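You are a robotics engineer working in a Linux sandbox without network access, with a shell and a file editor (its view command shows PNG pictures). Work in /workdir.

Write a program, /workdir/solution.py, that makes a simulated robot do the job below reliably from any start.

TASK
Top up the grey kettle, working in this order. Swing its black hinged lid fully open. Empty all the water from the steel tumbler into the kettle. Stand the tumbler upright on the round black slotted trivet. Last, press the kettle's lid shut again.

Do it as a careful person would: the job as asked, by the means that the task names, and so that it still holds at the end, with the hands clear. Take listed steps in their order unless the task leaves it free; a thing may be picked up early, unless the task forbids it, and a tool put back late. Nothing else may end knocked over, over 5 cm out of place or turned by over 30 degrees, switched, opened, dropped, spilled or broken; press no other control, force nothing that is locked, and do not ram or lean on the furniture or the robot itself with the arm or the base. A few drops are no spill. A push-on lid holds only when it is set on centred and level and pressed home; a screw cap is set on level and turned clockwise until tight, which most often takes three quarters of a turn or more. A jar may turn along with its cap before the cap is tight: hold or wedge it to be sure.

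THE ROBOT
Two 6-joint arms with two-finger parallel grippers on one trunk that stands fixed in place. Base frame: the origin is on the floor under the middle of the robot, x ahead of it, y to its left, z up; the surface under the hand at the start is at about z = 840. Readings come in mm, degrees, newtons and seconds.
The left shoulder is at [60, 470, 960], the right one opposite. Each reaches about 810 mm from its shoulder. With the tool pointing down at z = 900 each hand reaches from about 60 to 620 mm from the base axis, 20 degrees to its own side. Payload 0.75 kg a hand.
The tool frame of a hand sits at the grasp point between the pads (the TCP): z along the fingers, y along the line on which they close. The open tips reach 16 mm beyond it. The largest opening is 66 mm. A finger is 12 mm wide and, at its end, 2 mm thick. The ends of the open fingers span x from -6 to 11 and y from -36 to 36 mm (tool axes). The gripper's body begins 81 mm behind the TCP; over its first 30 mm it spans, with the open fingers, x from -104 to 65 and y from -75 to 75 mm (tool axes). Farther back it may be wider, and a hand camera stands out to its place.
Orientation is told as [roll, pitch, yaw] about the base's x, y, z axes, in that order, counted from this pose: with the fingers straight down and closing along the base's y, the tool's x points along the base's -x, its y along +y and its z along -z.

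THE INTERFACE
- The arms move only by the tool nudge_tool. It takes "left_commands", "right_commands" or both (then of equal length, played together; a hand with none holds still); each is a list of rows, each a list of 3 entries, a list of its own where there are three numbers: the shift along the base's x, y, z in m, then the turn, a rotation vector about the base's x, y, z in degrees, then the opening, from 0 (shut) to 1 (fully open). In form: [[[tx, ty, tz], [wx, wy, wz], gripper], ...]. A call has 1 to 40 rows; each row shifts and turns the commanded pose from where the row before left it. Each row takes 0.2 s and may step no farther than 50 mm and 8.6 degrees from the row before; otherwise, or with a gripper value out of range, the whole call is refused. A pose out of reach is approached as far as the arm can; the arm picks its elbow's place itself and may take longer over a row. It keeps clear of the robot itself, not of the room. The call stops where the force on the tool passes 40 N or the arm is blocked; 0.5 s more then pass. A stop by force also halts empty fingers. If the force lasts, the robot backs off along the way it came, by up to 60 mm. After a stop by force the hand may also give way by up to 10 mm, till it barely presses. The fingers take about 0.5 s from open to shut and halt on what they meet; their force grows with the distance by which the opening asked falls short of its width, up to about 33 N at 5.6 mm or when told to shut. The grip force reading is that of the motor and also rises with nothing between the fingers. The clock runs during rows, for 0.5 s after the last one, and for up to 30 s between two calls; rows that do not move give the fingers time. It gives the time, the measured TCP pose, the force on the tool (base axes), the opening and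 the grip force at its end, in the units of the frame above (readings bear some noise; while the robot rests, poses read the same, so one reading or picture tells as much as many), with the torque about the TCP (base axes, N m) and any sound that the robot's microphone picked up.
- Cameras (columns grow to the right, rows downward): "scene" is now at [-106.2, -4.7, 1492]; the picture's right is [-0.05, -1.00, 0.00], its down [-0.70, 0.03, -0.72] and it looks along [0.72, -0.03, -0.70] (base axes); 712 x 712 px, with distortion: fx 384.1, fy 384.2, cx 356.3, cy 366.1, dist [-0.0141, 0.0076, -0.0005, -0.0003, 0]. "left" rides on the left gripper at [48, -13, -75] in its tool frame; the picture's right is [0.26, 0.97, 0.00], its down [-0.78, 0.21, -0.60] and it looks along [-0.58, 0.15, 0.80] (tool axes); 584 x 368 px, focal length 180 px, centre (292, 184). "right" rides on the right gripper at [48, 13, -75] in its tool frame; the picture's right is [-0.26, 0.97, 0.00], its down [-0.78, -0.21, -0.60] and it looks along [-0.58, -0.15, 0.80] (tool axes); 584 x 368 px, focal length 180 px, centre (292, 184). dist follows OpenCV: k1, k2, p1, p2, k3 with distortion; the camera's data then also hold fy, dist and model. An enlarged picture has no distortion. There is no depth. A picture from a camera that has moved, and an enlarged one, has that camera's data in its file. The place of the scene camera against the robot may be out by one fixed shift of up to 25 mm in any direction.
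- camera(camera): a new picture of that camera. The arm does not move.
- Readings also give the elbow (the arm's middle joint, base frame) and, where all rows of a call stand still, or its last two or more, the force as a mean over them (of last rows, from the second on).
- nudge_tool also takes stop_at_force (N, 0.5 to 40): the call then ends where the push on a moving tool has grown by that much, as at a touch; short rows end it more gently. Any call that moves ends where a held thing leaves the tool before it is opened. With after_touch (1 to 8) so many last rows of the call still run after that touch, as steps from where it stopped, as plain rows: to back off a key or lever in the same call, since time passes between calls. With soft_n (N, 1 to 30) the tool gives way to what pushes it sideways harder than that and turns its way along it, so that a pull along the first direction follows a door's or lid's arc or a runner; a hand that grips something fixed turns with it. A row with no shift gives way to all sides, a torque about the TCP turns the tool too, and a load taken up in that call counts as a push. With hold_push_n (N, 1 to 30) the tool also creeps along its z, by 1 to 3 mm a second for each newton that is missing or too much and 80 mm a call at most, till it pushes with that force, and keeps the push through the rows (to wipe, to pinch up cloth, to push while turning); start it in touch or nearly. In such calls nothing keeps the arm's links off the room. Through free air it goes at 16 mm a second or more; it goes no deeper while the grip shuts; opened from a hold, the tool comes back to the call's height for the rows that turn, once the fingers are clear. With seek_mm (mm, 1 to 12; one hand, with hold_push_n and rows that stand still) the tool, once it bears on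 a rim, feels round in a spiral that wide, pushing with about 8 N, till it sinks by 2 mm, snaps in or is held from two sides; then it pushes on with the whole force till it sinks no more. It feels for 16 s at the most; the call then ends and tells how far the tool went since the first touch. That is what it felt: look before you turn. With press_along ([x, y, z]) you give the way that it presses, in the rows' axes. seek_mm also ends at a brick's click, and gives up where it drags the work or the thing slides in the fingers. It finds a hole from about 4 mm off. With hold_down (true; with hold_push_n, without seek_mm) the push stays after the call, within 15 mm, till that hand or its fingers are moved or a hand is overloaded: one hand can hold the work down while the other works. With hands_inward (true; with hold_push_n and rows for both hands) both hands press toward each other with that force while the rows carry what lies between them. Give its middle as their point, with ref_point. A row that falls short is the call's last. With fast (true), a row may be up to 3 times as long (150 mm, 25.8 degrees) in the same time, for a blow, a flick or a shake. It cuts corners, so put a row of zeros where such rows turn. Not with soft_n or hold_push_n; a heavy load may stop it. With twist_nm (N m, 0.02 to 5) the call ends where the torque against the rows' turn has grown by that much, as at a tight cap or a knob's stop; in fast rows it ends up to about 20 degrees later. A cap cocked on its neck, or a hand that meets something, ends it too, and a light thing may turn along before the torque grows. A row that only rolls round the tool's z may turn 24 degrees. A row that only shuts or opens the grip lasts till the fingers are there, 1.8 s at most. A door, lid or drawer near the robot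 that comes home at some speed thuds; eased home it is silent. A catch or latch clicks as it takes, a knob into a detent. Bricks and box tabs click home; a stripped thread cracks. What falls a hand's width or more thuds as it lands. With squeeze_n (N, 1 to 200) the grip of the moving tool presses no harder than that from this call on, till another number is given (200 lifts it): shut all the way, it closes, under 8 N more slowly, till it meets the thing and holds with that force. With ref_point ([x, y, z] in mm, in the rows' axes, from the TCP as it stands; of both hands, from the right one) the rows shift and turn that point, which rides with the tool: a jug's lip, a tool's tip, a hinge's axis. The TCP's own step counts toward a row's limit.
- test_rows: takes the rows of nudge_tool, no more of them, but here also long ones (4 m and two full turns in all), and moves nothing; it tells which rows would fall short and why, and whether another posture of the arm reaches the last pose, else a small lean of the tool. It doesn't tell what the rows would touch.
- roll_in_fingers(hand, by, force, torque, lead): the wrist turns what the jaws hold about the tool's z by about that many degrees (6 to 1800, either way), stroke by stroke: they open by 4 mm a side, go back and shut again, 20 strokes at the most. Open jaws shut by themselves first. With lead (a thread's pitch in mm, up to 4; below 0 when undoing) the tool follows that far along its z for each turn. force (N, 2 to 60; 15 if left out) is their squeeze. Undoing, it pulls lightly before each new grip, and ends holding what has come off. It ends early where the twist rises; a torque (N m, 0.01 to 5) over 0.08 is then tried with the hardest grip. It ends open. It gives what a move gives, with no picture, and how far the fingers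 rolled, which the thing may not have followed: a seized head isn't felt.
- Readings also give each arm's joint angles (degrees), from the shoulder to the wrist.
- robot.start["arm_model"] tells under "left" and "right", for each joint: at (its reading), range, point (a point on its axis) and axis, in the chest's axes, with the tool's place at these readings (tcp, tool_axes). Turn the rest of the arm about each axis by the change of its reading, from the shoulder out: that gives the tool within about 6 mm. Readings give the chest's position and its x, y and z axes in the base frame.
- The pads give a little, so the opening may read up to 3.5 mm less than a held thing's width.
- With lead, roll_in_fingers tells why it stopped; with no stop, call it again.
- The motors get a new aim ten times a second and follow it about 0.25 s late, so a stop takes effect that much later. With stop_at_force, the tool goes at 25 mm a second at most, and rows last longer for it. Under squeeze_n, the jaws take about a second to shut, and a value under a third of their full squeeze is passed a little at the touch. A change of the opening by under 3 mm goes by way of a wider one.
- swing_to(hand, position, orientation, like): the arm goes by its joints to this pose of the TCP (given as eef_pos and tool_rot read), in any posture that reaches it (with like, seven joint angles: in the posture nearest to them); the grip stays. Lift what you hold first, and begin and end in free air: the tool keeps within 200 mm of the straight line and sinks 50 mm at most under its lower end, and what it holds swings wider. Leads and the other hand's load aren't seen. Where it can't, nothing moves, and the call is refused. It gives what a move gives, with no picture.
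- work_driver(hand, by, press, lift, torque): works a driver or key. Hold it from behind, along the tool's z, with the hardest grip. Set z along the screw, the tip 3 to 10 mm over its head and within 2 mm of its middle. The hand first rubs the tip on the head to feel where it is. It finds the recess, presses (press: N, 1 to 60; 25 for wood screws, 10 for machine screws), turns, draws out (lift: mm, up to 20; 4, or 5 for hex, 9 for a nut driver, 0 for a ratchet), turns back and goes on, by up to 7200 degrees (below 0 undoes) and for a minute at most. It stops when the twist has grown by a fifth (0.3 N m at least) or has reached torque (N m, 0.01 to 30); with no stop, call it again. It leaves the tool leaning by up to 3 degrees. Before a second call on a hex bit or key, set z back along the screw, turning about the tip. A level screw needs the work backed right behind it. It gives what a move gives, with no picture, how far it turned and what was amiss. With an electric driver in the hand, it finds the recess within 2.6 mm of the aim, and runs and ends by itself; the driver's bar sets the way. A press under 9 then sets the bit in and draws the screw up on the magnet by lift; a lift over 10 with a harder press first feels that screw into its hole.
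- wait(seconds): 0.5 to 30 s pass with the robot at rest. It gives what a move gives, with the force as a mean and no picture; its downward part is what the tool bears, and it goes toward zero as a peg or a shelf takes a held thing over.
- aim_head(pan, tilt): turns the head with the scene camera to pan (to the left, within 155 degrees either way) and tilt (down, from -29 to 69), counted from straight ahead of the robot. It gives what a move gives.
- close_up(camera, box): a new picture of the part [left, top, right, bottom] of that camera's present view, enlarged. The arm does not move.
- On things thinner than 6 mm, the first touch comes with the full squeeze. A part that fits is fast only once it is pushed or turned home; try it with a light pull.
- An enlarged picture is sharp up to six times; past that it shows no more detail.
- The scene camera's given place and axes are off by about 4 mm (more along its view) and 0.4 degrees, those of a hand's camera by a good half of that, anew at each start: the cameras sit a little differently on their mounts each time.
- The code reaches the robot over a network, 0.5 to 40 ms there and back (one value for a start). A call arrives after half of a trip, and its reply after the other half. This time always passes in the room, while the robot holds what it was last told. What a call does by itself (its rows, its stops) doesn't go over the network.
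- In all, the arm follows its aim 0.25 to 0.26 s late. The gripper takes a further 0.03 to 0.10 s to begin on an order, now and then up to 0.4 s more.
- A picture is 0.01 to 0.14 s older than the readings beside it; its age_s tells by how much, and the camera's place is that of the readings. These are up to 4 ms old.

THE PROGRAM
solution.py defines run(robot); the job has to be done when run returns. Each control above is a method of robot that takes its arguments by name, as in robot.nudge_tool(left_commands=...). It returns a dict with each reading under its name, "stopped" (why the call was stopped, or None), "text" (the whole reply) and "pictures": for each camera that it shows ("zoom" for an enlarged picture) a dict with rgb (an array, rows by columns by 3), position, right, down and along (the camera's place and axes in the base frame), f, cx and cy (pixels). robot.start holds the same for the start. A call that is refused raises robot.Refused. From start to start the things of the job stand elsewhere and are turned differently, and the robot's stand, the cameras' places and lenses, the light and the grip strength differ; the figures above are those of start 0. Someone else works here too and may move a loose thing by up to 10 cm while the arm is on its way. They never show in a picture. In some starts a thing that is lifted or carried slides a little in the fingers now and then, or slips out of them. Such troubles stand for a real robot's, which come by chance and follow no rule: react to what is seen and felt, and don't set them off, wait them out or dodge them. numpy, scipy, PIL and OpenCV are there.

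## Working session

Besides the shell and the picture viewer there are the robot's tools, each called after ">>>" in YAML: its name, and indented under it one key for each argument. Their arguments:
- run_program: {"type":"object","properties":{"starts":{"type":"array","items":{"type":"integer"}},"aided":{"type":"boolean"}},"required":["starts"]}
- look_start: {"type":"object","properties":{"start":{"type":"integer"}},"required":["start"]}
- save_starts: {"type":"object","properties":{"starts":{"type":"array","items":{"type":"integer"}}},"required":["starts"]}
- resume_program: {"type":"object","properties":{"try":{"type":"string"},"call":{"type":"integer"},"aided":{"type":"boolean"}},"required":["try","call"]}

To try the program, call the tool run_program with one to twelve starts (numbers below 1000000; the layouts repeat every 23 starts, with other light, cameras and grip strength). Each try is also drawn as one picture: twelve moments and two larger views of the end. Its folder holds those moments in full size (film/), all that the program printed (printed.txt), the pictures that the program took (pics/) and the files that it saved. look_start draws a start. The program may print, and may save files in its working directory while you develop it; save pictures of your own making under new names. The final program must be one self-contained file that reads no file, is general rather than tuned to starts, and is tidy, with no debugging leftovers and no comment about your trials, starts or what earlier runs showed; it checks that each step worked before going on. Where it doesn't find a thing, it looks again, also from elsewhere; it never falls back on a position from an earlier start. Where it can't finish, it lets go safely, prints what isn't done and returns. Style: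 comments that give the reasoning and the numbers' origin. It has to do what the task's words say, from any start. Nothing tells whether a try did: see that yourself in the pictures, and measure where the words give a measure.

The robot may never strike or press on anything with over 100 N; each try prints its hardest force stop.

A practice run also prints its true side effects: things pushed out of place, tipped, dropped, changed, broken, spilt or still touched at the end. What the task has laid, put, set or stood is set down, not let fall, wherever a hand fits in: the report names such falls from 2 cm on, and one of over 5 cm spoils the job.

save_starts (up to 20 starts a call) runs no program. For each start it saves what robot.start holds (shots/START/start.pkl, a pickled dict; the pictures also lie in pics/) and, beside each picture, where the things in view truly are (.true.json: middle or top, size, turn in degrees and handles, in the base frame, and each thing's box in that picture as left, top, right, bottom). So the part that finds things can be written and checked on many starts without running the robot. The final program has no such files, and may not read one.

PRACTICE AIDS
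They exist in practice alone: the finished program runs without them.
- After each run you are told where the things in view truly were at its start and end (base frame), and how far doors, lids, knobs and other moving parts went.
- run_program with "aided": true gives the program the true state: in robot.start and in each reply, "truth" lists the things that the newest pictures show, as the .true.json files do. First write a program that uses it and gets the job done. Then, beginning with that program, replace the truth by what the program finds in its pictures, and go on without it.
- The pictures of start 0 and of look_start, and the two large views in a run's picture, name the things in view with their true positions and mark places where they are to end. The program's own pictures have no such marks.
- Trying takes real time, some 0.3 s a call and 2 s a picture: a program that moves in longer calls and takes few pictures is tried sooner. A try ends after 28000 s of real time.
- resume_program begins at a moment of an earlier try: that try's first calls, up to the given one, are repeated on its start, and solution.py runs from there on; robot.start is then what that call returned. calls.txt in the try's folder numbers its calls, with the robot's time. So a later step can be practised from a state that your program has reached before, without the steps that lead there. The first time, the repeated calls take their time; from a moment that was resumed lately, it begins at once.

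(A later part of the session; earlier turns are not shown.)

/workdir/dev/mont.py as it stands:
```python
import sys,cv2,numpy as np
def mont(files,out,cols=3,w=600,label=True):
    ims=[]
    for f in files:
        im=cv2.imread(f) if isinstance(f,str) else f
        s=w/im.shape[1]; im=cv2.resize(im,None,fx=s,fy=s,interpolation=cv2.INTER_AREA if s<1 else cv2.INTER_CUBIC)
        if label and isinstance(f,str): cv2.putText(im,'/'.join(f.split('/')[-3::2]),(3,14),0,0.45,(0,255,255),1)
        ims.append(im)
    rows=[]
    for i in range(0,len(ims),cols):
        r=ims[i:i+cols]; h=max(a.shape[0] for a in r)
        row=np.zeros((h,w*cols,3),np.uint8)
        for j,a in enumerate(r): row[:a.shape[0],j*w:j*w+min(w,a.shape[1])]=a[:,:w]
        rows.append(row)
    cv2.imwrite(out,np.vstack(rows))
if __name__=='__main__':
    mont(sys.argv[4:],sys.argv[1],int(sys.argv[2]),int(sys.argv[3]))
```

View /tmp/s.png

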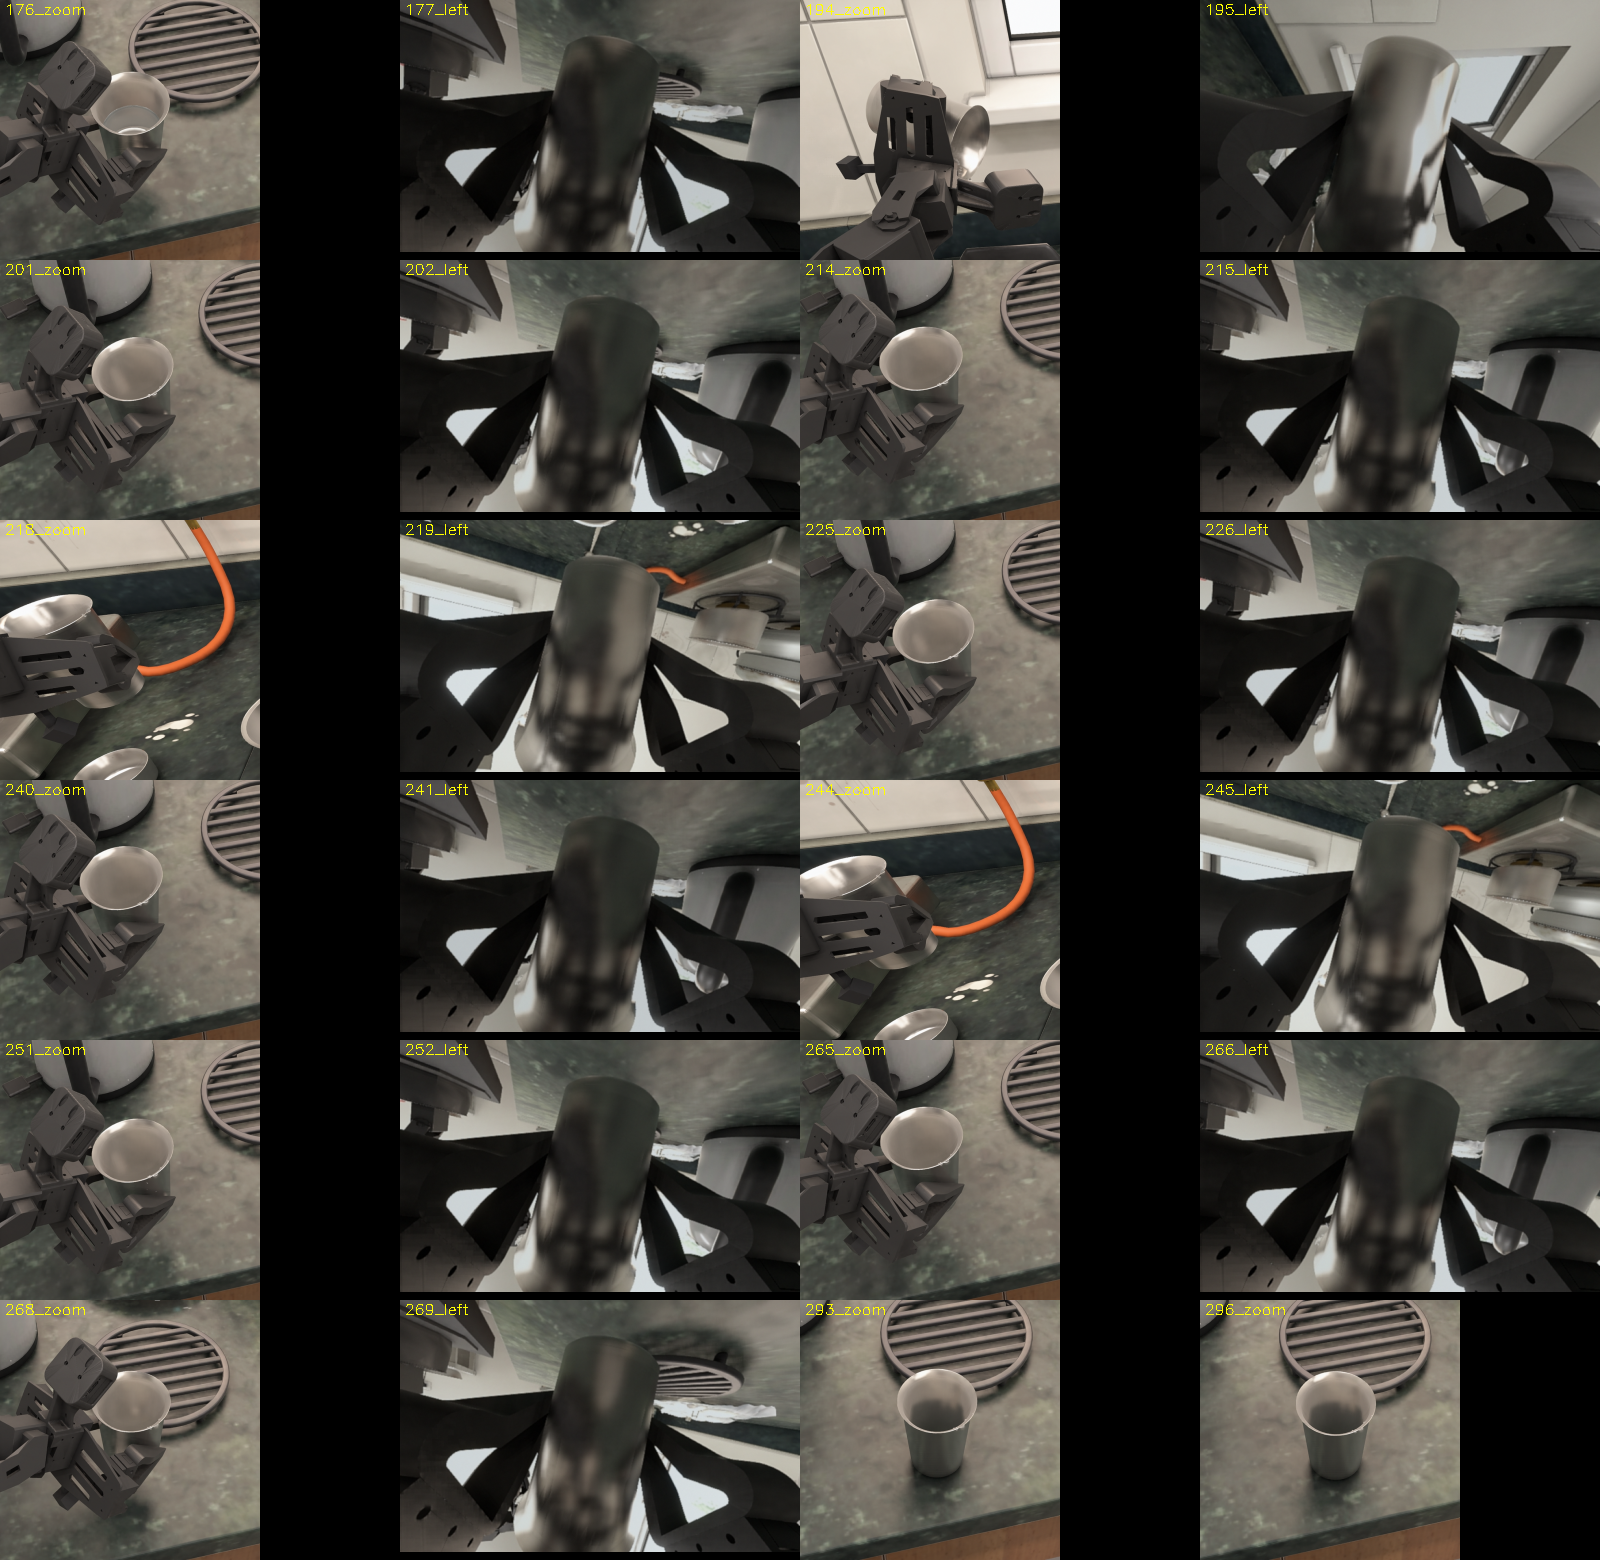

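```bash
cd /workdir && cat src/50_plans.py; cat dev/mk.sh; ls dev src
```

```text
# ------------------------------------------------------------------ plans
# A plan is chosen from many candidate paths at once. Their poses are arrays whose first axis
# runs along the path and whose second runs over the candidates.

def strain(q):
    """How ill a joint path suits the arm; infinite where it cannot be followed.

    A stretched arm is the least exact, a folded one comes near its own base, and a roll that
    races ahead of the other joints tells of a path close by the wrist's singular posture.
    """
    step = abs(np.diff(q, axis=0)).max((0, -1), initial=0)
    cost = ((np.maximum(65 - q[..., 2].min(0), 0) / 15) ** 2
            + (np.maximum(q[..., 2].max(0) - 145, 0) / 10) ** 2
            + (np.maximum(step - 8, 0) / 6) ** 2)
    return np.where(in_range(q).all(0) & (step < 22), cost, np.inf)


def best(cost, spare):
    """The index and total cost of the best candidate that has room, or (None, inf).

    spare(indices) gives how many mm those candidates have beyond what they need. That is the
    slow part, so it is asked in order of cost until no better candidate can follow.
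    """
    order = np.argsort(cost)[:np.isfinite(cost).sum()]
    winner, lowest = None, np.inf
    for first in range(0, len(order), 20):
        some = order[first:first + 20]
        if cost[some[0]] >= lowest:
            break
        room = spare(some)
        total = np.where(room > 0, cost[some] + (np.maximum(12 - room, 0) / 6) ** 2, np.inf)
        if total.min() < lowest:
            winner, lowest = some[total.argmin()], total.min()
    return winner, lowest


def gap(arm, q, body, things, floor=COUNTER):
    """The least distance along each joint path from the forearm, and from the body (points
    in tool axes), to the things and to the floor."""
    elbow, wrist, tcp, tool = arm.links(q)
    hand = placed(body, tcp, tool)
    forearm = np.stack([wrist + share * (elbow - wrist) for share in (0, 0.15, 0.3, 0.5, 0.7)], -2)
    least = hand[..., 2].min((0, -1)) - floor
    for thing in things:
        least = np.minimum(least, thing.distance(hand).min((0, -1)))
        least = np.minimum(least, thing.distance(forearm).min((0, -1)) - 40)
    return least


def free_path(arm, goal, body, things):
    """Postures that lead from where the arm is to the goal with room for the body, or None.

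    The way is straight in the joints if that is clear. Else, near one end or both, the arm is
    drawn up and back, and swung aside at the waist.
    """
    options = np.split(np.array(choices(*[[0, 0.3], [0, 0.3, 0.6, 1], [0, -12, 12]] * 2)), 2)
    vias = []
    for here, there, (share, rise, aside) in zip((arm.q, goal), (goal, arm.q), options):
        via = here + share[:, None] * (there - here)
        via[:, 0] += aside
        via[:, 1:3] += rise[:, None] * ([-28, 85] - via[:, 1:3])
        vias.append(via)
    q = finer([arm.q + 0 * vias[0], *vias, goal + 0 * vias[0]], 10)
    length = norm(np.diff(arm.links(q)[2], axis=0)).sum(0) + abs(np.diff(q, axis=0)).max(-1).sum(0)
    # The moving arm strays by up to 15 mm. Next to its ends the way may have less room.
    ends = [min(22, gap(arm, end[None, None], body, things)[0] - 5) for end in (arm.q, goal)]
    parts = (slice(0, 5), ends[0]), (slice(5, -5), 22), (slice(-5, None), ends[1])
    index, _ = best(length / 100 + options[0][0] + options[1][0], lambda some: np.min(
        [gap(arm, q[part, some], body, things) - needed for part, needed in parts], 0))
    return None if index is None else q[10::10, index]


class KnobPinch:
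    """A pinch on the lid's knob that rides with the lid between shut and open.

    In the lid's axes the fingers close level, along the heading `turn`, and the tool leans
    by `lean` about that line. A rigid pinch leaves the light kettle at rest, so the lean
    changes on the way, by `swivel`, only where the arm could not follow otherwise.
    """

    POINT = np.array([3.0, 0, 6])           # the middle of the pads, in tool axes
    WIDTH = 46.0                            # opening that leaves 11 mm on each side of the knob
    BACK = 60.0                             # how far off the hand waits

    def __init__(self, arm, turn, lean, swivel, cost=0.0):
        self.arm, self.turn, self.lean, self.swivel, self.cost = arm, turn, lean, swivel, cost

    def pose(self, kettle, lid, back=0.0):
        lean = self.lean + self.swivel * lid / kettle.OPEN
        tool = kettle.lid_axes(lid) @ rot_z(self.turn) @ rot_y(180 + lean)
        return kettle.on_lid(kettle.KNOB, lid) - apply(tool, self.POINT + vec(0, 0, back)), tool

    def lid_at(self, kettle, tcp):
        """The lid's angle at which the pinch is nearest to this TCP."""
        lids = np.arange(0, kettle.OPEN + 0.1, 0.5)
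        return lids[norm(self.pose(kettle, lids)[0] - tcp).argmin()]

    @classmethod
    def plan(cls, arm, kettle, closing):
        lids = np.r_[0, 0, np.linspace(0, kettle.OPEN + 2, 16), [kettle.OPEN] * 2]
        backs = np.r_[cls.BACK, cls.BACK / 2, np.zeros(16), cls.BACK / 2, cls.BACK]
        lids, backs = [column[::-1 if closing else 1, None] for column in (lids, backs)]
        turn, lean, end = choices(np.arange(0, 360, 10), *[np.arange(-80, 81, 10)] * 2)
        tcps, tools = cls(arm, turn, lean, end - lean).pose(kettle, lids, backs)
        # A swivel about any line but the hinge's twists the kettle as well.
        twist = abs(end - lean) / 25 * (1 + abs(sin(turn))) + (lean / 72) ** 6 + (end / 72) ** 6
        body = hand_points(cls.WIDTH)

        def spare(some):
            points = placed(body, tcps[:, some], tools[:, some])
            to_lid = [kettle.to_lid(at, lid, knob=False) for at, lid in zip(points, lids[:, 0])]
            # The fingers are meant to come near the lid; the rest keeps farther off.
            room = np.minimum(to_lid, kettle.to_body(points)) - np.where(body[:, 2] > -60, -6, 5)
            return np.where(np.min(to_lid, (0, 2)) > 0, room.min((0, 2)), 0)

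        i, cost = best(strain(arm.joint_path(tcps, tools)) + twist, spare)
        return None if i is None else cls(arm, turn[i], lean[i], end[i] - lean[i], cost)


class FingerLift:
    """Works the lid with the lower of the open fingers, where the hinge is on the far side
    and the knob swings out of reach.

    The finger dips into the spout, gets its pad under the lid's front edge and lifts. To shut
    the lid, the upper finger draws its top edge forward, and it comes down on the lower one.
    """

    # Waypoints: the lid's angle, the lower fingertip's x on the lid and its height over the
    # lid's underside, the tool's pitch and the opening. The pad is steep in the spout, which
    # is only 34 mm long.
    OPENS = dict(
        near=[[0, 50, 70, 62, 66], [0, 47, 22, 62, 66], [0, 47, -6, 62, 66]],
        swing=[[0, 47, -6, 62, 66], [0, 37, -6, 62, 66], [5, 35, -6, 52, 66],
               [10, 32, -4, 42, 66], [20, 24, 0, 30, 66], [30, 20, 2, 25, 66],
               [45, 20, 2, 22, 66], [60, 20, 2, 18, 66], [78, 20, 2, 15, 66]],
        off=[[82, 20, 2, 15, 66], [82, 20, -50, 15, 66]])
    SHUTS = dict(
        near=[[82, 80, -30, 50, 42], [82, 40, -10, 50, 42], [82, 10, -8, 50, 42]],
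        swing=[[82, 10, -8, 50, 42], [76, 3, -8, 50, 42], [68, 3, -8, 50, 42],
               [60, 10, -4, 45, 42], [45, 18, 0, 35, 42], [35, 20, 2, 28, 66],
               [20, 26, 0, 32, 66], [12, 33, -3, 42, 66], [6, 37, -4, 52, 66]],
        off=[[6, 37, -4, 52, 66], [3, 50, 2, 58, 66], [0, 56, 70, 62, 66]])

    def __init__(self, arm, side, turn, swerve, cost=0.0):
        self.arm, self.side, self.turn, self.swerve, self.cost = arm, side, turn, swerve, cost

    def pose(self, kettle, table):
        """The tool heads for the hinge, but for `turn` at first and `swerve` more when open."""
        lid, x, z, pitch, opening = np.moveaxis(table, -1, 0)
        heading = kettle.heading + 180 + self.turn + self.swerve * lid / kettle.OPEN
        tool = rot_z(heading) @ rot_y(90 + pitch) @ rot_z(90 * self.side)
        tip = vec(3, -self.side * opening / 2, 16)
        return kettle.on_lid(vec(x, 0, kettle.LID_UNDER + z), lid) - apply(tool, tip), tool

    @classmethod
    def plan(cls, arm, kettle, closing):
        table = finer(np.vstack(list((cls.SHUTS if closing else cls.OPENS).values())), 2)[:, None]
        side, turn, swerve = choices([-1, 1], [-20, -10, 0, 10, 20], np.arange(-30, 31, 10))
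        q = arm.joint_path(*cls(arm, side, turn, swerve).pose(kettle, table))
        # Its margins are smaller than those of a pinch on the knob, so it counts as dearer.
        cost = strain(q) + 3.5 + (turn / 15) ** 2 + ((turn + swerve) / 35) ** 2
        i = cost.argmin()
        return cls(arm, side[i], turn[i], swerve[i], cost[i]) if cost[i] < np.inf else None


class Press:
    """The shut fingertips on top of the lid's knob."""

    TOP = Kettle.KNOB + 7 * UP
    WAIT = 45.0                             # how high over it the hand waits

    def __init__(self, arm, pitch, slant, cost=0.0):
        self.arm, self.pitch, self.slant, self.cost = arm, pitch, slant, cost

    def pose(self, kettle, up):
        tool = self.arm.axes(kettle.place, self.pitch + 0.0 * up, self.slant)
        # What touches is the lowest corner of the tips.
        return kettle.world(self.TOP) + vec(0, 0, up) - apply(tool, [8, 0, 16]), tool

    @classmethod
    def plan(cls, arm, kettle):
        pitch, slant = choices(np.arange(25, 86, 10), [-30, -15, 0, 15, 30])
        q = arm.joint_path(*cls(arm, pitch, slant).pose(kettle, np.array([[cls.WAIT], [20], [-8]])))
        cost = strain(q) + ((85 - pitch) / 50) ** 2 + (slant / 30) ** 2
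        i, cost = best(cost, lambda some: gap(arm, q[:, some], np.vstack(HAND_PARTS), [kettle]) - 8)
        return None if i is None else cls(arm, pitch[i], slant[i], cost)


class Hold:
    """How the tumbler sits in the fingers: its foot and its axes, in the tool's axes.

    It tapers from 76 to 55 mm and the hand opens 66 mm, so it is taken from the side and low
    down. The tool is pitched so that the hand camera under it clears the counter.
    """

    def __init__(self, depth=7.0, height=36.0, pitch=28.0, aside=0.0):
        """The TCP is so far past the tumbler's axis, above its foot and to its side."""
        self.numbers = np.array([depth, height, pitch, aside])
        self.axes = inv(rot_y(90 + pitch))
        self.foot = apply(self.axes, -vec(depth, aside, height))

    def for_standing(self):
        """After a slide the hand camera may hang lower than the tumbler's foot. The hand must
        then pitch more, and set the tumbler down leaning by a few degrees."""
        hold = self
        while ((np.vstack(HAND_PARTS) - hold.foot) @ hold.axes)[:, 2].min() < 6:
            hold = Hold(*hold.numbers + [0, 0, 1, 0])
        return hold

    def pose(self, foot, axes):
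        """The hand's pose that gives the tumbler this one."""
        tool = axes @ self.axes.T
        return foot - apply(tool, self.foot), tool

    def tumbler(self, tcp, tool):
        return Tumbler(*(tcp + apply(tool, self.foot)).T, tool @ self.axes)

    def body(self):
        return np.vstack([hand_points(60), placed(Tumbler.points(), self.foot, self.axes)])


def bearing(arm, point):
    return atan2(point[..., 1] - arm.base[1], point[..., 0] - arm.base[0])


class Stand:
    """The hand's way to and from a tumbler that stands at a place, along a heading."""

    # Waypoints: how far back along the heading and how far up. At the first, all of the hand
    # is higher than the tumbler, wherever that may have been moved.
    SIDEWAYS = np.array([[85.0, 110], [70, 0], [35, 0], [0, 0]])
    LIFT = 55.0

    def __init__(self, arm, place, heading, cost=0.0):
        self.arm, self.place, self.heading, self.cost = arm, place, heading, cost

    def pose(self, hold, back, up):
        axes = rot_z(self.heading + 0.0 * (back + up))
        return hold.pose(self.place + apply(axes, vec(-back, 0, up)), axes)

    def away(self, hold):
        """The poses from above the place down to it and away from the tumbler."""
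        return self.pose(hold, *np.vstack([[0, self.LIFT], self.SIDEWAYS[::-1]]).T)

    def lifted(self, hold):
        """The joint readings after picking up."""
        back, up = finer(np.vstack([self.SIDEWAYS, [0, self.LIFT]]), 3).T
        return self.arm.joint_path(*self.pose(hold, back, up))[-1]

    @classmethod
    def plans(cls, arm, place, hold, things):
        """The ways that have room among the things, best first."""
        back, up = finer(np.vstack([cls.SIDEWAYS, [0, cls.LIFT]]), 3).T[..., None]
        slant = np.r_[0.0, np.outer(np.arange(12, 90, 12), [-1, 1]).ravel()]
        heading = bearing(arm, place) + slant
        q = arm.joint_path(*cls(arm, place, heading).pose(hold, back, up))
        room = gap(arm, q, hand_points(OPENING), things, floor=-np.inf) - 6
        cost = strain(q) + (slant / 45) ** 2 + (np.maximum(25 - room, 0) / 12) ** 2
        cost[room < 0] = np.inf
        return [cls(arm, place, heading[i], cost[i]) for i in np.argsort(cost) if cost[i] < np.inf]


@functools.cache
def headroom(margin=19, cell=4, half=65):
    """For each cell round an open kettle, the height from which on a point keeps the margin
    from it. The margin covers 5 mm of calibration error and 10 mm of sag."""
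    kettle, cells = Kettle(0, 0, 0, Kettle.OPEN), cell * np.arange(-half, half + 1)
    heights = np.full((len(cells),) * 2, float(margin))
    for z in range(margin, 340, 3):
        heights[kettle.distance(vec(cells[:, None], cells, COUNTER + z)) < margin] = z + 3

    def lookup(points):
        index = np.clip(points[..., :2] / cell + half + 0.5, 0, 2 * half).astype(int)
        return heights[index[..., 0], index[..., 1]]

    return lookup


class Pour:
    """Tips the tumbler over the kettle, as low as the rim and the open lid allow.

    The hand heads along `heading` at first and the tumbler tips toward `way`; both turn by
    `drift` as it tips. From the first drop on, the stream's middle stays at the point `aim`.
    The half-full tumbler starts to pour at 55 degrees and is empty before 100.
    """

    TILTS = np.array([0.0, 12, 24, 35, 45, 54, 63, 72, 81, 90, 99, 108])
    FLOWING = 45.0
    # The middle of what the open lid leaves free, and places up to 18 mm from the axis.
    AIMS = np.array([[6.0, 0, 0], [20, 0, 0], [13, 14, 0], [13, -14, 0], [0, 18, 0], [0, -18, 0]])

    def __init__(self, arm, heading, way, drift, aim, heights=None, cost=0.0):
        self.arm, self.heading, self.way, self.drift = arm, heading, way, drift
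        self.aim, self.heights, self.cost = aim, heights, cost

    def tumbler(self, kettle, tilt, height):
        """The tumbler's foot and axes at this tilt, with its lip so high above the rim."""
        way = rot_z(self.way + self.drift * tilt / self.TILTS[-1])
        # The stream is thrown 22 mm in a fall of 80 mm, and the last drops fall straight.
        short = apply(way, vec(1.2 * np.sqrt(height), 0, 0))
        # Before the water flows the tumbler keeps nearer to the arm, which saves reach.
        back = vec(45 * np.maximum(1 - tilt / self.FLOWING, 0), 0, 0)
        lip = (kettle.world(self.aim + vec(0, 0, kettle.RIM + height)) - short
               - apply(rot_z(bearing(self.arm, kettle.place)), back))
        tipped = way @ rot_y(tilt)
        return (lip - apply(tipped, [Tumbler.RIM_RADIUS, 0, Tumbler.HEIGHT]),
                tipped @ rot_z(self.heading - self.way))

    def poses(self, kettle, hold, tilts):
        return hold.pose(*self.tumbler(kettle, tilts, np.interp(tilts, self.TILTS, self.heights)))

    def suits(self, kettle, tilt):
        """Whether the arm can still go on from this tilt, with the tumbler as it sits now."""
        arm = self.arm
        poses = self.poses(kettle, arm.hold, self.TILTS[self.TILTS >= tilt])
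        q = np.vstack([arm.q, arm.joint_path(*poses, near=arm.q)])[:, None]
        # Close by the straight wrist a slide of 1 mm makes the rolls race, which only takes time.
        return (in_range(q, 3).all() and abs(np.diff(q, axis=0)).max() < 60
                and gap(arm, q[1:], arm.hold.body(), [kettle])[0] > 0)

    @classmethod
    def plans(cls, arm, kettle, hold):
        """The best few ways to pour with this arm, best first."""
        slant, aside, side, drift, aim = choices(np.arange(-60, 61, 10), np.arange(45, 121, 15),
                                                 [-1, 1], [-25, 0, 25], range(len(cls.AIMS)))
        heading = bearing(arm, kettle.place) + slant
        every = cls(arm, heading, heading + side * aside, drift, cls.AIMS[aim.astype(int)])
        # Only those are worked out that the arm can follow at a usual height.
        tilts, body = cls.TILTS[:, None], hold.body()
        usual = np.interp(tilts, [0, 54, 108], [120, 50, 35])
        kept = np.min([strain(arm.joint_path(*hold.pose(*every.tumbler(kettle, tilts, height))))
                       for height in (usual, usual + 100)], 0) < np.inf
        slant, aside, drift, aim = slant[kept], aside[kept], drift[kept], aim[kept]
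        every = cls(arm, every.heading[kept], every.way[kept], drift, every.aim[kept])
        heights = np.empty((len(tilts), kept.sum()))
        for row, tilt in zip(heights, tilts):
            tcps, tools = hold.pose(*every.tumbler(kettle, tilt, 60.0))
            points = placed(body, (tcps - kettle.place) @ kettle.axes, kettle.axes.T @ tools)
            row[:] = np.maximum(60 + (headroom()(points) - points[..., 2]).max(-1), 25)
        # The height changes by 1.6 mm a degree at most, which is about that of tipping in place.
        heights = (heights - 1.6 * abs(tilts - tilts.T)[..., None]).max(1)
        q = arm.joint_path(*hold.pose(*every.tumbler(kettle, tilts, heights)))
        fall = heights[5:10].mean(0)
        # Tipped sideways the tumbler lies on one finger; tipped forward it may swivel.
        cost = (strain(q) + (fall / 70) ** 2 + (slant / 60) ** 2 + cos(aside) ** 2
                + (drift / 40) ** 2 + 0.8 * (aim > 0))
        plans = []
        while len(plans) < 3:
            i, total = best(cost, lambda some: gap(arm, q[:, some], body, [kettle]) - 5)
            if i is None:
                break
            plans.append(cls(arm, every.heading[i], every.way[i], drift[i], every.aim[i],
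                             heights[:, i], total))
            cost[(abs(slant - slant[i]) < 15) & (abs(wrap(every.way - every.way[i])) < 60)] = np.inf
        return plans


def level_path(arm, q, hold, onward, things):
    """A joint path from q that carries the tumbler upright to the first of the hand's poses
    `onward`, in a posture from which the rest of them can be followed. Gives it and its cost.

    The tumbler swings about the arm's waist, higher than the dishes on the counter. The
    hand's slant against the arm changes early or late, so as to get round or squarely
    through the wrist's straight posture.
    """
    def polar(tcp, tool):
        tumbler = hold.tumbler(tcp, tool)
        foot, axes, turn = tumbler.place, tumbler.axes, bearing(arm, tumbler.place)
        return np.array([turn, norm((foot - arm.base)[:2]), foot[2],
                         wrap(atan2(axes[1, 0], axes[0, 0]) - turn)])

    start, end = polar(*arm.links(q)[2:]), polar(onward[0][0], onward[1][0])
    high, far = max(start[2], end[2], COUNTER + 130), max(start[1], end[1])
    slants = [start[3], 0, end[3]]
    z, radius, first, last, early, late = choices(
        [COUNTER + 130, high, high + 60], [min(start[1], end[1]), far, min(far, 480)],
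        slants, slants, [0, 1], [0, 1])
    way = [start, [*start[:3], np.where(early, first, start[3])], [start[0], radius, z, first],
           [end[0], radius, z, last], [*end[:3], np.where(late, last, end[3])], end]
    way = [np.stack(np.broadcast_arrays(*point, z)[:4], -1) for point in way]
    turn, radius, z, slant = np.moveaxis(finer(way, 14), -1, 0)
    feet = vec(arm.base[0] + radius * cos(turn), arm.base[1] + radius * sin(turn), z)
    # A tumbler that has swivelled in the fingers is righted at once or along the way.
    lean = rotvec(rot_z(-start[0] - start[3]) @ arm.links(q)[3] @ hold.axes)
    share = np.maximum(1 - np.arange(len(z))[:, None] / np.where(early, 14, len(z) - 1), 0)
    leans = rot(np.outer(share, lean)).reshape(share.shape + (3, 3))
    paths = arm.joint_path(*hold.pose(feet, rot_z(turn + slant) @ leans), near=q)
    rest = arm.joint_path(*[np.repeat(part[:, None], paths.shape[1], 1) for part in onward],
                          near=paths[-1])
    length = norm(np.diff(feet, axis=0)).sum(0) + 3 * abs(np.diff(slant, axis=0)).sum(0)
    cost = strain(paths) + length / 400 + np.where(strain(rest) < np.inf, 0, np.inf)
    body = hold.body()
    # Next to its ends the way cannot have more room than they have.
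    needed = min(25, *[gap(arm, paths[i][None, :1], body, things)[0] - 6 for i in (0, -1)])
    index, cost = best(cost, lambda some: 2 * (gap(arm, paths[::2, some], body, things) - needed))
    return (None if index is None else paths[:, index]), cost
#!/bin/bash
cd /workdir; cat src/[0-8]*.py dev/trace.py $1 > solution.py; python3 -m py_compile solution.py
dev:
R.pkl
a.png
a0.png
a1.png
base.py
bund.py
bund2.py
c1.py
c2.py
c3.py
c4.py
c5.py
c6.py
c7.py
c8.py
c9.py
collect.py
data.py
devkit.py
e1.py
e10.py
e2.py
e3.py
e4.py
e5.py
e6.py
e7.py
e8.py
e9.py
f1.py
f2.py
f3.py
f4.py
final_v1.py
final_v2.py
g1.py
g2.py
g3.py
g4.py
g5.py
g6.py
g7.py
g8.py
geo.py
h1.py
h2.py
h3.py
h4.py
h5.py
h6.py
i1.py
i3.py
i4.py
inject.py
last_full.py
layouts.py
lint.py
m0.png
m1.png
mk.sh
mont.py
o1.txt
o2.txt
o3.txt
off.py
p1.py
p2.py
p3.py
p4.py
p5.py
p6.py
p7.py
p8.py
p9.py
post.py
postures.npy
pours.py
reg.py
reg2.py
s1.py
s2.py
s3.py
show.sh
src_v1
stub.py
sub.py
t1.py
t2.py
t3.py
t4.py
t5.py
t6.py
trace.py
v1.py

src:
00_head.py
10_geometry.py
20_arm.py
30_calibration.py
40_shapes.py
50_plans.py
60_eyes.py
80_job.py
```

```bash
cd /workdir && cat src/9*.py 2>/dev/null | head -150; cat src/30_calibration.py
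```

```text
# ------------------------------------------------------------------ calibration

CELL = 2.0                                  # about the size of the counter's finest speckles
GRID = vec(*np.meshgrid(np.arange(140, 860, CELL), np.arange(-700, 700, CELL), indexing="ij"),
           COUNTER)
# What the open fingers hide in the left hand's picture; the right one is its mirror image.
FINGER_OUTLINES = [[[0, 118], [242, 120], [240, 160], [150, 320], [100, 368], [0, 368]],
                   [[338, 152], [365, 150], [540, 218], [584, 258], [584, 368], [383, 368]]]


def speckles(brightness, valid):
    """The counter's pattern at sizes from 2 to 10 mm, free of light and shade."""
    weight = valid.astype(np.float32)

    def smooth(cells):
        return (cv2.GaussianBlur(brightness * weight, (0, 0), cells)
                / (cv2.GaussianBlur(weight, (0, 0), cells) + 1e-6))

    return np.clip(smooth(1) - smooth(5), -0.15, 0.15) * weight


def peak_offset(before, peak, after):
    """Where the parabola through three neighbouring values has its top."""
    return 0.5 * (before - after) / min(before - 2 * peak + after, -1e-9)


class Calibration:
    """Finds the errors of both arms and all three cameras from the speckled counter.

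    The scene camera's pictures make a map of the bare counter. Patches of it are found again
    in the hand cameras' pictures, taken in various postures, and one least-squares fit then
    brings all the sightings into agreement, which leaves errors of about a millimetre.
    """

    # The size to be expected of each error, from the robot's description: the scene camera's
    # place and axes; for each arm its joint zeros, lean and place, and the camera's seat.
    ARM_SPREAD = np.r_[1.5, 0.6, 0.6, 4, 2, 3, 0.4, 0.4, [4] * 3, [2] * 3, [0.25] * 3]
    SPREAD = np.r_[[10] * 3, [0.5] * 3, ARM_SPREAD, ARM_SPREAD]

    def __init__(self, arms):
        self.arms = arms
        self.errors = np.zeros(len(self.SPREAD))
        self.sightings = []

    def make_map(self, views, hulls):
        """Map the counter from scene pictures, leaving out the things with these hulls."""
        self.scene = views[0]
        seen = [view.shows(GRID) for view in views]
        count = np.sum(seen, 0)
        brightness = (sum(view.sample(view.brightness(0.8), GRID) * shown
                          for view, shown in zip(views, seen)) / np.maximum(count, 1))
        brightness = brightness.astype(np.float32)
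        # The counter is dark, with weak edges. Anything else lies off its plane.
        smooth = cv2.GaussianBlur(brightness, (0, 0), 1.5)
        usual = np.median(brightness[(count > 0) & (abs(GRID[..., 0] - 420) < 180)])
        other = (smooth > usual + 0.75) | (np.hypot(*np.gradient(smooth)) > 0.1) | (count == 0)
        other = cv2.morphologyEx(other.astype(np.uint8), cv2.MORPH_CLOSE, np.ones((9, 9), np.uint8))
        _, labels, stats, _ = cv2.connectedComponentsWithStats(other)
        other = ((labels > 0) & (stats[labels, cv2.CC_STAT_AREA] > 60)).astype(np.uint8)
        covered = np.zeros_like(other)
        for hull in hulls:
            shadow = self.scene.on_level(self.scene.moved(self.errors[:6]).pixel(hull), COUNTER)
            cells = ((shadow - GRID[0, 0])[:, 1::-1] / CELL).astype(np.int32)
            cv2.fillConvexPoly(covered, cv2.convexHull(cells), 1)
        bare = 1 - cv2.dilate(other | covered, np.ones((5, 5), np.uint8))
        # The cupboards below the counter's front edge show as strips nearer than x = 260.
        _, labels, stats, middles = cv2.connectedComponentsWithStats(bare)
        keep = (stats[:, cv2.CC_STAT_AREA] > 1500) & (GRID[0, 0, 0] + CELL * middles[:, 1] > 260)
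        self.bare = keep[labels] & (labels > 0)
        self.map = speckles(brightness, self.bare)
        # There is counter under the things too, and so it reaches at least as near as their feet.
        corners = np.vstack(hulls)
        front = corners[corners[:, 2] < COUNTER + 5, 0].min()
        self.surface = (self.bare | cv2.dilate(covered, np.ones((13, 13), np.uint8))) \
            & (GRID[..., 0] > front - 12)

    def level_places(self, radius):
        """True places, 24 mm apart, that have so many mm of counter all round them."""
        room = cv2.distanceTransform(self.surface, cv2.DIST_L2, 3) * CELL
        pixels = self.scene.pixel(GRID[::12, ::12][room[::12, ::12] > radius])
        return self.scene.moved(self.errors[:6]).on_level(pixels, COUNTER)

    def patches(self, view, free, half, search):
        """Map points and the pixels at which the view shows them, by patch correlation."""
        ray = GRID - view.position
        footprint = view.depth(GRID) * norm(ray) / abs(ray[..., 2]) / view.focal
        valid = view.shows(GRID) & (view.sample(free, GRID) > 0.99) & (footprint < 9)
        pattern = speckles(view.sample(view.brightness(0.4), GRID), valid)
        usable = cv2.erode((valid & self.bare).astype(np.uint8),
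                           np.ones((2 * half - 6,) * 2, np.uint8))
        reach = half + search
        points, pixels = [], []
        for i, j in np.argwhere(usable[reach:-reach:9, reach:-reach:9]) * 9 + reach:
            score = cv2.matchTemplate(self.map[i - reach:i + reach + 1, j - reach:j + reach + 1],
                                      pattern[i - half:i + half + 1, j - half:j + half + 1],
                                      cv2.TM_CCOEFF_NORMED)
            a, b = np.unravel_index(score.argmax(), score.shape)
            if score[a, b] > 0.5 and 0 < a < 2 * search and 0 < b < 2 * search:
                shift = [a + peak_offset(*score[a - 1:a + 2, b]) - search,
                         b + peak_offset(*score[a, b - 1:b + 2]) - search, 0]
                points.append(GRID[i, j] + CELL * np.array(shift))
                pixels.append(view.pixel(GRID[i, j]))
        return np.array(points), np.array(pixels)

    def sight(self, arm):
        """Take a picture with the open hand and keep its matches. Gives whether it served."""
        told = View.of(arm.robot.camera(camera=arm.side)["pictures"][arm.side])
        free = np.ones(told.rgb.shape[:2], np.float32)
        cv2.fillPoly(free, [np.array(outline) for outline in FINGER_OUTLINES], 0)
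        free = free if arm.side == "left" else free[:, ::-1].copy()
        view, error = arm.true_view(told, arm.reading), np.zeros(6)
        # First a wide search (6 degrees at 500 mm), then narrow ones from the pose so found.
        for half, search, tolerance in ((16, 30, 3.0), (12, 5, 1.2), (12, 3, 0.8)):
            points, pixels = self.patches(view.moved(error), free, half, search)
            if len(points) < 15:
                return False

            def misfit(e):
                return np.r_[(view.moved(e).pixel(points) - pixels).ravel(), e[:3] / 30, e[3:] / 10]

            for scale in (1.5 * tolerance, 0.5 * tolerance):
                error = least_squares(misfit, error, loss="cauchy", f_scale=scale).x
        good = np.flatnonzero(norm(view.moved(error).pixel(points) - pixels) < 0.8)
        if len(good) < max(25, 0.6 * len(points)):
            return False
        good = good[np.linspace(0, len(good) - 1, min(len(good), 30)).astype(int)]
        mapped = self.scene.pixel(points[good])
        self.sightings.append((arm, arm.reading, told, mapped, pixels[good]))
        return True

    def use(self, errors):
        self.errors = errors
        for arm, part in zip(self.arms, np.split(errors[6:], 2)):
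            arm.set_errors(part)

    def misfits(self, errors):
        """For each sighting, how many pixels its matches are off with these errors."""
        self.use(errors)
        scene = self.scene.moved(errors[:6])
        return [np.ravel(arm.true_view(told, reading).pixel(scene.on_level(mapped, COUNTER)) - seen)
                for arm, reading, told, mapped, seen in self.sightings]

    def solve(self):
        """Fit all errors to the sightings, dropping those that have matched a wrong place."""
        def weighed(errors):
            # Matches are good to 0.3 pixels. Worse ones count by their size, not its square.
            off = np.concatenate(self.misfits(errors)) / 0.3
            return np.r_[off / (1 + off ** 2 / 4) ** 0.25, errors / self.SPREAD]

        while self.sightings:
            fit = least_squares(weighed, self.errors, x_scale=self.SPREAD, ftol=1e-5)
            off = [np.median(abs(part)) for part in self.misfits(fit.x)]
            if max(off) < 1.2:
                return
            del self.sightings[np.argmax(off)]

    def count(self, arm):
        return sum(sighting[0] is arm for sighting in self.sightings)
```

```bash
cd /workdir && cat dev/trace.py; dev/mk.sh; cat /tmp/mkres.py; cat dev/show.sh
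```

```text
# ---- development only
import pickle, sys, time, traceback
_log=open('log.txt','w') if __name__=='<run_path>' else sys.stdout
np.set_printoptions(precision=1,suppress=True,linewidth=200)
def log(*a): print(*a,file=_log,flush=True)
def truth(t):
    T={}
    for o in t: T.setdefault(o['name'],{}).update(o)
    return T
def true_kettle(T):
    l=T['kettle lid']; y=T['kettle']['yaw']; h=vec(cos(y),sin(y),0); o=np.array(l['pivot'])-61.5*h
    return Kettle(o[0],o[1],y+180,l['now'])
class Spy:
    def __init__(s,robot): s.robot=robot; s.start=robot.start; s.Refused=robot.Refused; s.T=truth(robot.start.get('truth') or []); s.n=0; s.last=robot.start; s.pics=0
    def __getattr__(s,name):
        def call(**k):
            try: r=getattr(s.robot,name)(**k)
            except s.Refused as e:
                s.n+=1; log('   ! refused',s.n,name,str(e)[:150]); raise
            s.n+=1; T=truth(r.get('truth') or [])
            if 'left_eef_pos' in r: s.last=r
            for key in r:
                if 'out of reach' in key: log('   ! short',s.n,name,key[:5],r[key],r.get(key.split()[0]+'_joint angles'))
            if r.get('stopped') or r.get('heard'): log('   !',s.n,name,r.get('stopped'),r.get('heard'),r.get('left_force'),r.get('right_force'))
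            for n in ('kettle','steel tumbler','trivet'):
                if n in T and 'centre' in T[n] and 'centre' in s.T.get(n,{}):
                    d=np.subtract(T[n]['centre'],s.T[n]['centre']); near=min(norm(np.subtract(s.last[a+'_eef_pos'],T[n]['centre'])) for a in SIDES)
                    if norm(d)>3 and not(n=='steel tumbler' and near<45): log('   ! moved',s.n,name,n,d,'yaw',s.T[n]['yaw'],T[n]['yaw'],'nearest tcp',round(near),'t',r.get('time'))
            for n in T: s.T.setdefault(n,{}).update(T[n])
            return r
        return call
def tell(thing,T):
    if thing is None: return 'None'
    if isinstance(thing,Kettle):
        o=f'kettle {thing.place} h{thing.heading:.1f} lid{thing.lid:.1f}'
        if T: k=true_kettle(T); o+=f' (err {thing.place-k.place} h{wrap(thing.heading-k.heading):.1f} lid{k.lid:.1f})'
    elif isinstance(thing,Trivet):
        o=f'trivet {thing.place}'
        if T: o+=f" (err {thing.place[:2]-T['trivet']['top'][:2]})"
    else:
        o=f'cup {thing.place}'
        if T: o+=f" (err {thing.place+[0,0,48.5]-T['steel tumbler']['centre']} tilt {T['steel tumbler']['tilt']})"
    return o
def short(x):
    if hasattr(x,'cost'): return type(x).__name__+str({k:(v.side if k=='arm' else np.round(v,1).tolist()) for k,v in vars(x).items() if not callable(v)})
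    return x if isinstance(x,(str,bool)) else x.side if isinstance(x,Arm) else ''
def traced(name):
    f=getattr(Job,name)
    def g(self,*a,**k):
        t=time.process_time()
        if name not in('look','confirm','check_hold'): log('>',name,*[short(x) for x in a],'call',self.robot.n,'t',self.robot.last['time'])
        try: r=f(self,*a,**k)
        except Exception as e:
            log('<!',name,'raised',repr(e),'call',self.robot.n); raise
        T=self.robot.T
        if name=='look': log('  look',self.robot.n,*[tell(x,T) for x in self.things()],'cpu',round(time.process_time()-t,1))
        elif name=='confirm': log('  confirm',self.robot.n,short(a[1]) if a[1:] else '',tell(getattr(self,a[0]),T))
        elif name=='check_hold':
            arm=a[0]; c=arm.hold.tumbler(*arm.pose()); o=''
            if T: u=T['steel tumbler']; o=f"err {c.axes.T@(c.place+c.axes@[0,0,48.5]-u['centre'])} true tilt {u['tilt']}"
            log('  hold',self.robot.n,arm.hold.numbers,'open',arm.opening,'tilt',round(acos(c.axes[2,2]),1),o)
        elif name in('lower','fetch'): log('< ',name,short(r))
        return r
    setattr(Job,name,g)
for n in 'calibrate look confirm check_hold swing_by_knob swing_by_edge shut_lid lower pick_up put_down tip_out set_aside fetch empty_tumbler withdraw'.split(): traced(n)
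_follow=Arm.follow
def follow(self,path,*a,**k):
    r=_follow(self,path,*a,**k); d=self.q-path[-1]; e=self.pose()[0]-self.links(np.asarray(path[-1]))[2]
    if abs(d).max()>4 or norm(e)>10: log('   ! off the path',self.side,'q',self.q,'meant',path[-1],'tcp error',e,'call',self.robot.n)
    return r
Arm.follow=follow
_solve=Calibration.solve
def solve(self):
    n=len(self.sightings); _solve(self); log('   sightings',n,[self.count(a) for a in self.arms],'worst misfit',max(round(float(np.median(abs(m))),2) for m in self.misfits(self.errors)))
    log('   errors',np.round(self.errors,2).tolist())
Calibration.solve=solve
_grain=Edges.grain
def grain(self,p):
    g=_grain(self,p); log('      grain',p.mean((0,1)),round(float(g),2)); return g
Edges.grain=grain
_quality=Edges.quality
def quality(self,thing):
    q=_quality(self,thing); log('      q',type(thing).__name__,thing.place,None if q is None else round(float(q),2),'hand' if self.view.position[0]>0 else ''); return q
Edges.quality=quality
_run=run
def run(robot):
    spy=Spy(robot)
    try: _run(spy)
    except Exception: log(traceback.format_exc()); raise
    log('END calls',spy.n,'t',spy.last['time'])
_settle=Arm.settle; _send=Arm.send
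MOVES=[]
def settle(self,tcp,tool,*a,**k):
    n=self.robot.n; self.trace=[self.pose()[0]-tcp]; self.goal=tcp
    _settle(self,tcp,tool,*a,**k)
    log('    settle',self.side,'calls',self.robot.n-n,'e',int(self.q[2]),'left',self.trace[-1],round(norm(rotvec(tool@self.pose()[1].T)),1),'z',np.array(self.trace)[:,2],'BAD' if norm(self.trace[-1])>2.5 else ''); self.goal=None
Arm.settle=settle
def send(self,steps,*a,**k):
    q0,c0,w0=self.q,self.command,self.way
    try: done=_send(self,steps,*a,**k)
    finally:
        MOVES.append(dict(side=self.side,n=self.robot.n,q0=q0,c0=c0,w0=w0,aim=np.array(steps[-1]),steps=len(steps),c=self.command,w=self.way,q=self.q,bias=self.bias,load=self.load,settle=getattr(self,'goal',None) is not None,reading=self.reading,t=self.robot.last['time']))
        pickle.dump(MOVES,open('moves.pkl','wb'))
    if getattr(self,'goal',None) is not None: self.trace.append(self.pose()[0]-self.goal)
    return done
Arm.send=send
_gauge=Eyes.gauge
def gauge(self,k): _gauge(self,k); log('   gauge',self.calibration.errors[2])
Eyes.gauge=gauge
import pickle,re,sys,numpy as np
R,n=sys.argv[1],int(sys.argv[2])
err=re.findall(r'errors (\[.*\])',open(f'runs/{R}/log.txt').read())[-1]
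M=[m for m in pickle.load(open(f'runs/{R}/moves.pkl','rb')) if m['n']<=n]; m=M[-1]
print(f'''
def resumed(robot):
    spy=Spy(robot); start=dict(robot.start); start['pictures']=robot.camera(camera='scene')['pictures']; spy.start=start
    job=Job(spy); job.calibration.use(np.array({err}))
    for a in job.arms: a.home=np.array([0,-19.3,90.8,0,108.9,0.])
    arm=job.arms[{m['side']=='right'}]
    arm.aim,arm.command,arm.way,arm.bias=[np.array(x) for x in {[np.asarray(m[k]).tolist() for k in ('aim','c','w','bias')]}]
    return job,arm,spy
''')
#!/bin/bash
# show.sh [cols] [width] [skip]: log of the last run and a montage of its zooms
cd /workdir; d=$(ls -d runs/* | tail -1); echo $d; tail -n +${4:-15} $d/log.txt | cut -c1-220; python3 dev/mont.py dev/a.png ${1:-4} ${2:-400} $(ls $d/pics/*zoom.png | tail -n +${3:-3})
```

>>> run_program:
  starts: [500038]

```text
start 500038: the program ran to its end; ended at 416 s after 300 calls; force stops 0; side effects: none; picture: runs/048_start500038/film.png
truly, at the start (base frame, mm): kettle lid middle [574.0, 35.0, 1039.0], turned to -0.0 degrees (shut 0.0, open 82.0); steel tumbler middle [287.0, -67.0, 888.0], turned -156.0 degrees; kettle middle [546.0, 38.0, 938.0], turned 174.0 degrees; trivet top [460.0, -180.0, 858.0], turned -90.0 degrees; water bowl middle [620.0, 400.0, 872.0], turned -90.0 degrees; trivet middle [460.0, -180.0, 849.0], turned -90.0 degrees; small steel bowl middle [580.0, 650.0, 858.0], turned -90.0 degrees
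truly, at the end (base frame, mm): kettle lid middle [573.0, 35.0, 1039.0], turned to -0.0 degrees (shut 0.0, open 82.0); steel tumbler middle [461.0, -181.0, 906.0], turned -174.0 degrees; kettle middle [545.0, 39.0, 938.0], turned 174.0 degrees; trivet top [460.0, -180.0, 858.0], turned -90.0 degrees; water bowl middle [620.0, 400.0, 872.0], turned -90.0 degrees; small steel bowl middle [580.0, 650.0, 858.0], turned -90.0 degrees; trivet middle [460.0, -180.0, 849.0], turned -90.0 degrees
truly, parts that move: kettle lid turns from 0 (shut) to 82 (open) degrees: -0 at the start, -0 to 82 on the way, -0 at the end; kettle switch turns from 0 (shut) to 14 (open) degrees: -0 at the start, -0 to -0 on the way, 0 at the end; top drawer slides from 0 (shut) to 465 (open) mm: 0 at the start, 0 to 0 on the way, 0 at the end; gas cock turns from 0 (shut) to 90 (open) degrees: -0 at the start, -0 to -0 on the way, -0 at the end; right burner knob turns from 0 (shut) to 170 (open) degrees: 0 at the start, 0 to 0 on the way, 0 at the end; second drawer slides from 0 (shut) to 465 (open) mm: 0 at the start, 0 to 0 on the way, 0 at the end
Setback: nothing bears the tumbler
Setback: the tumbler is not where it was
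Done.
```

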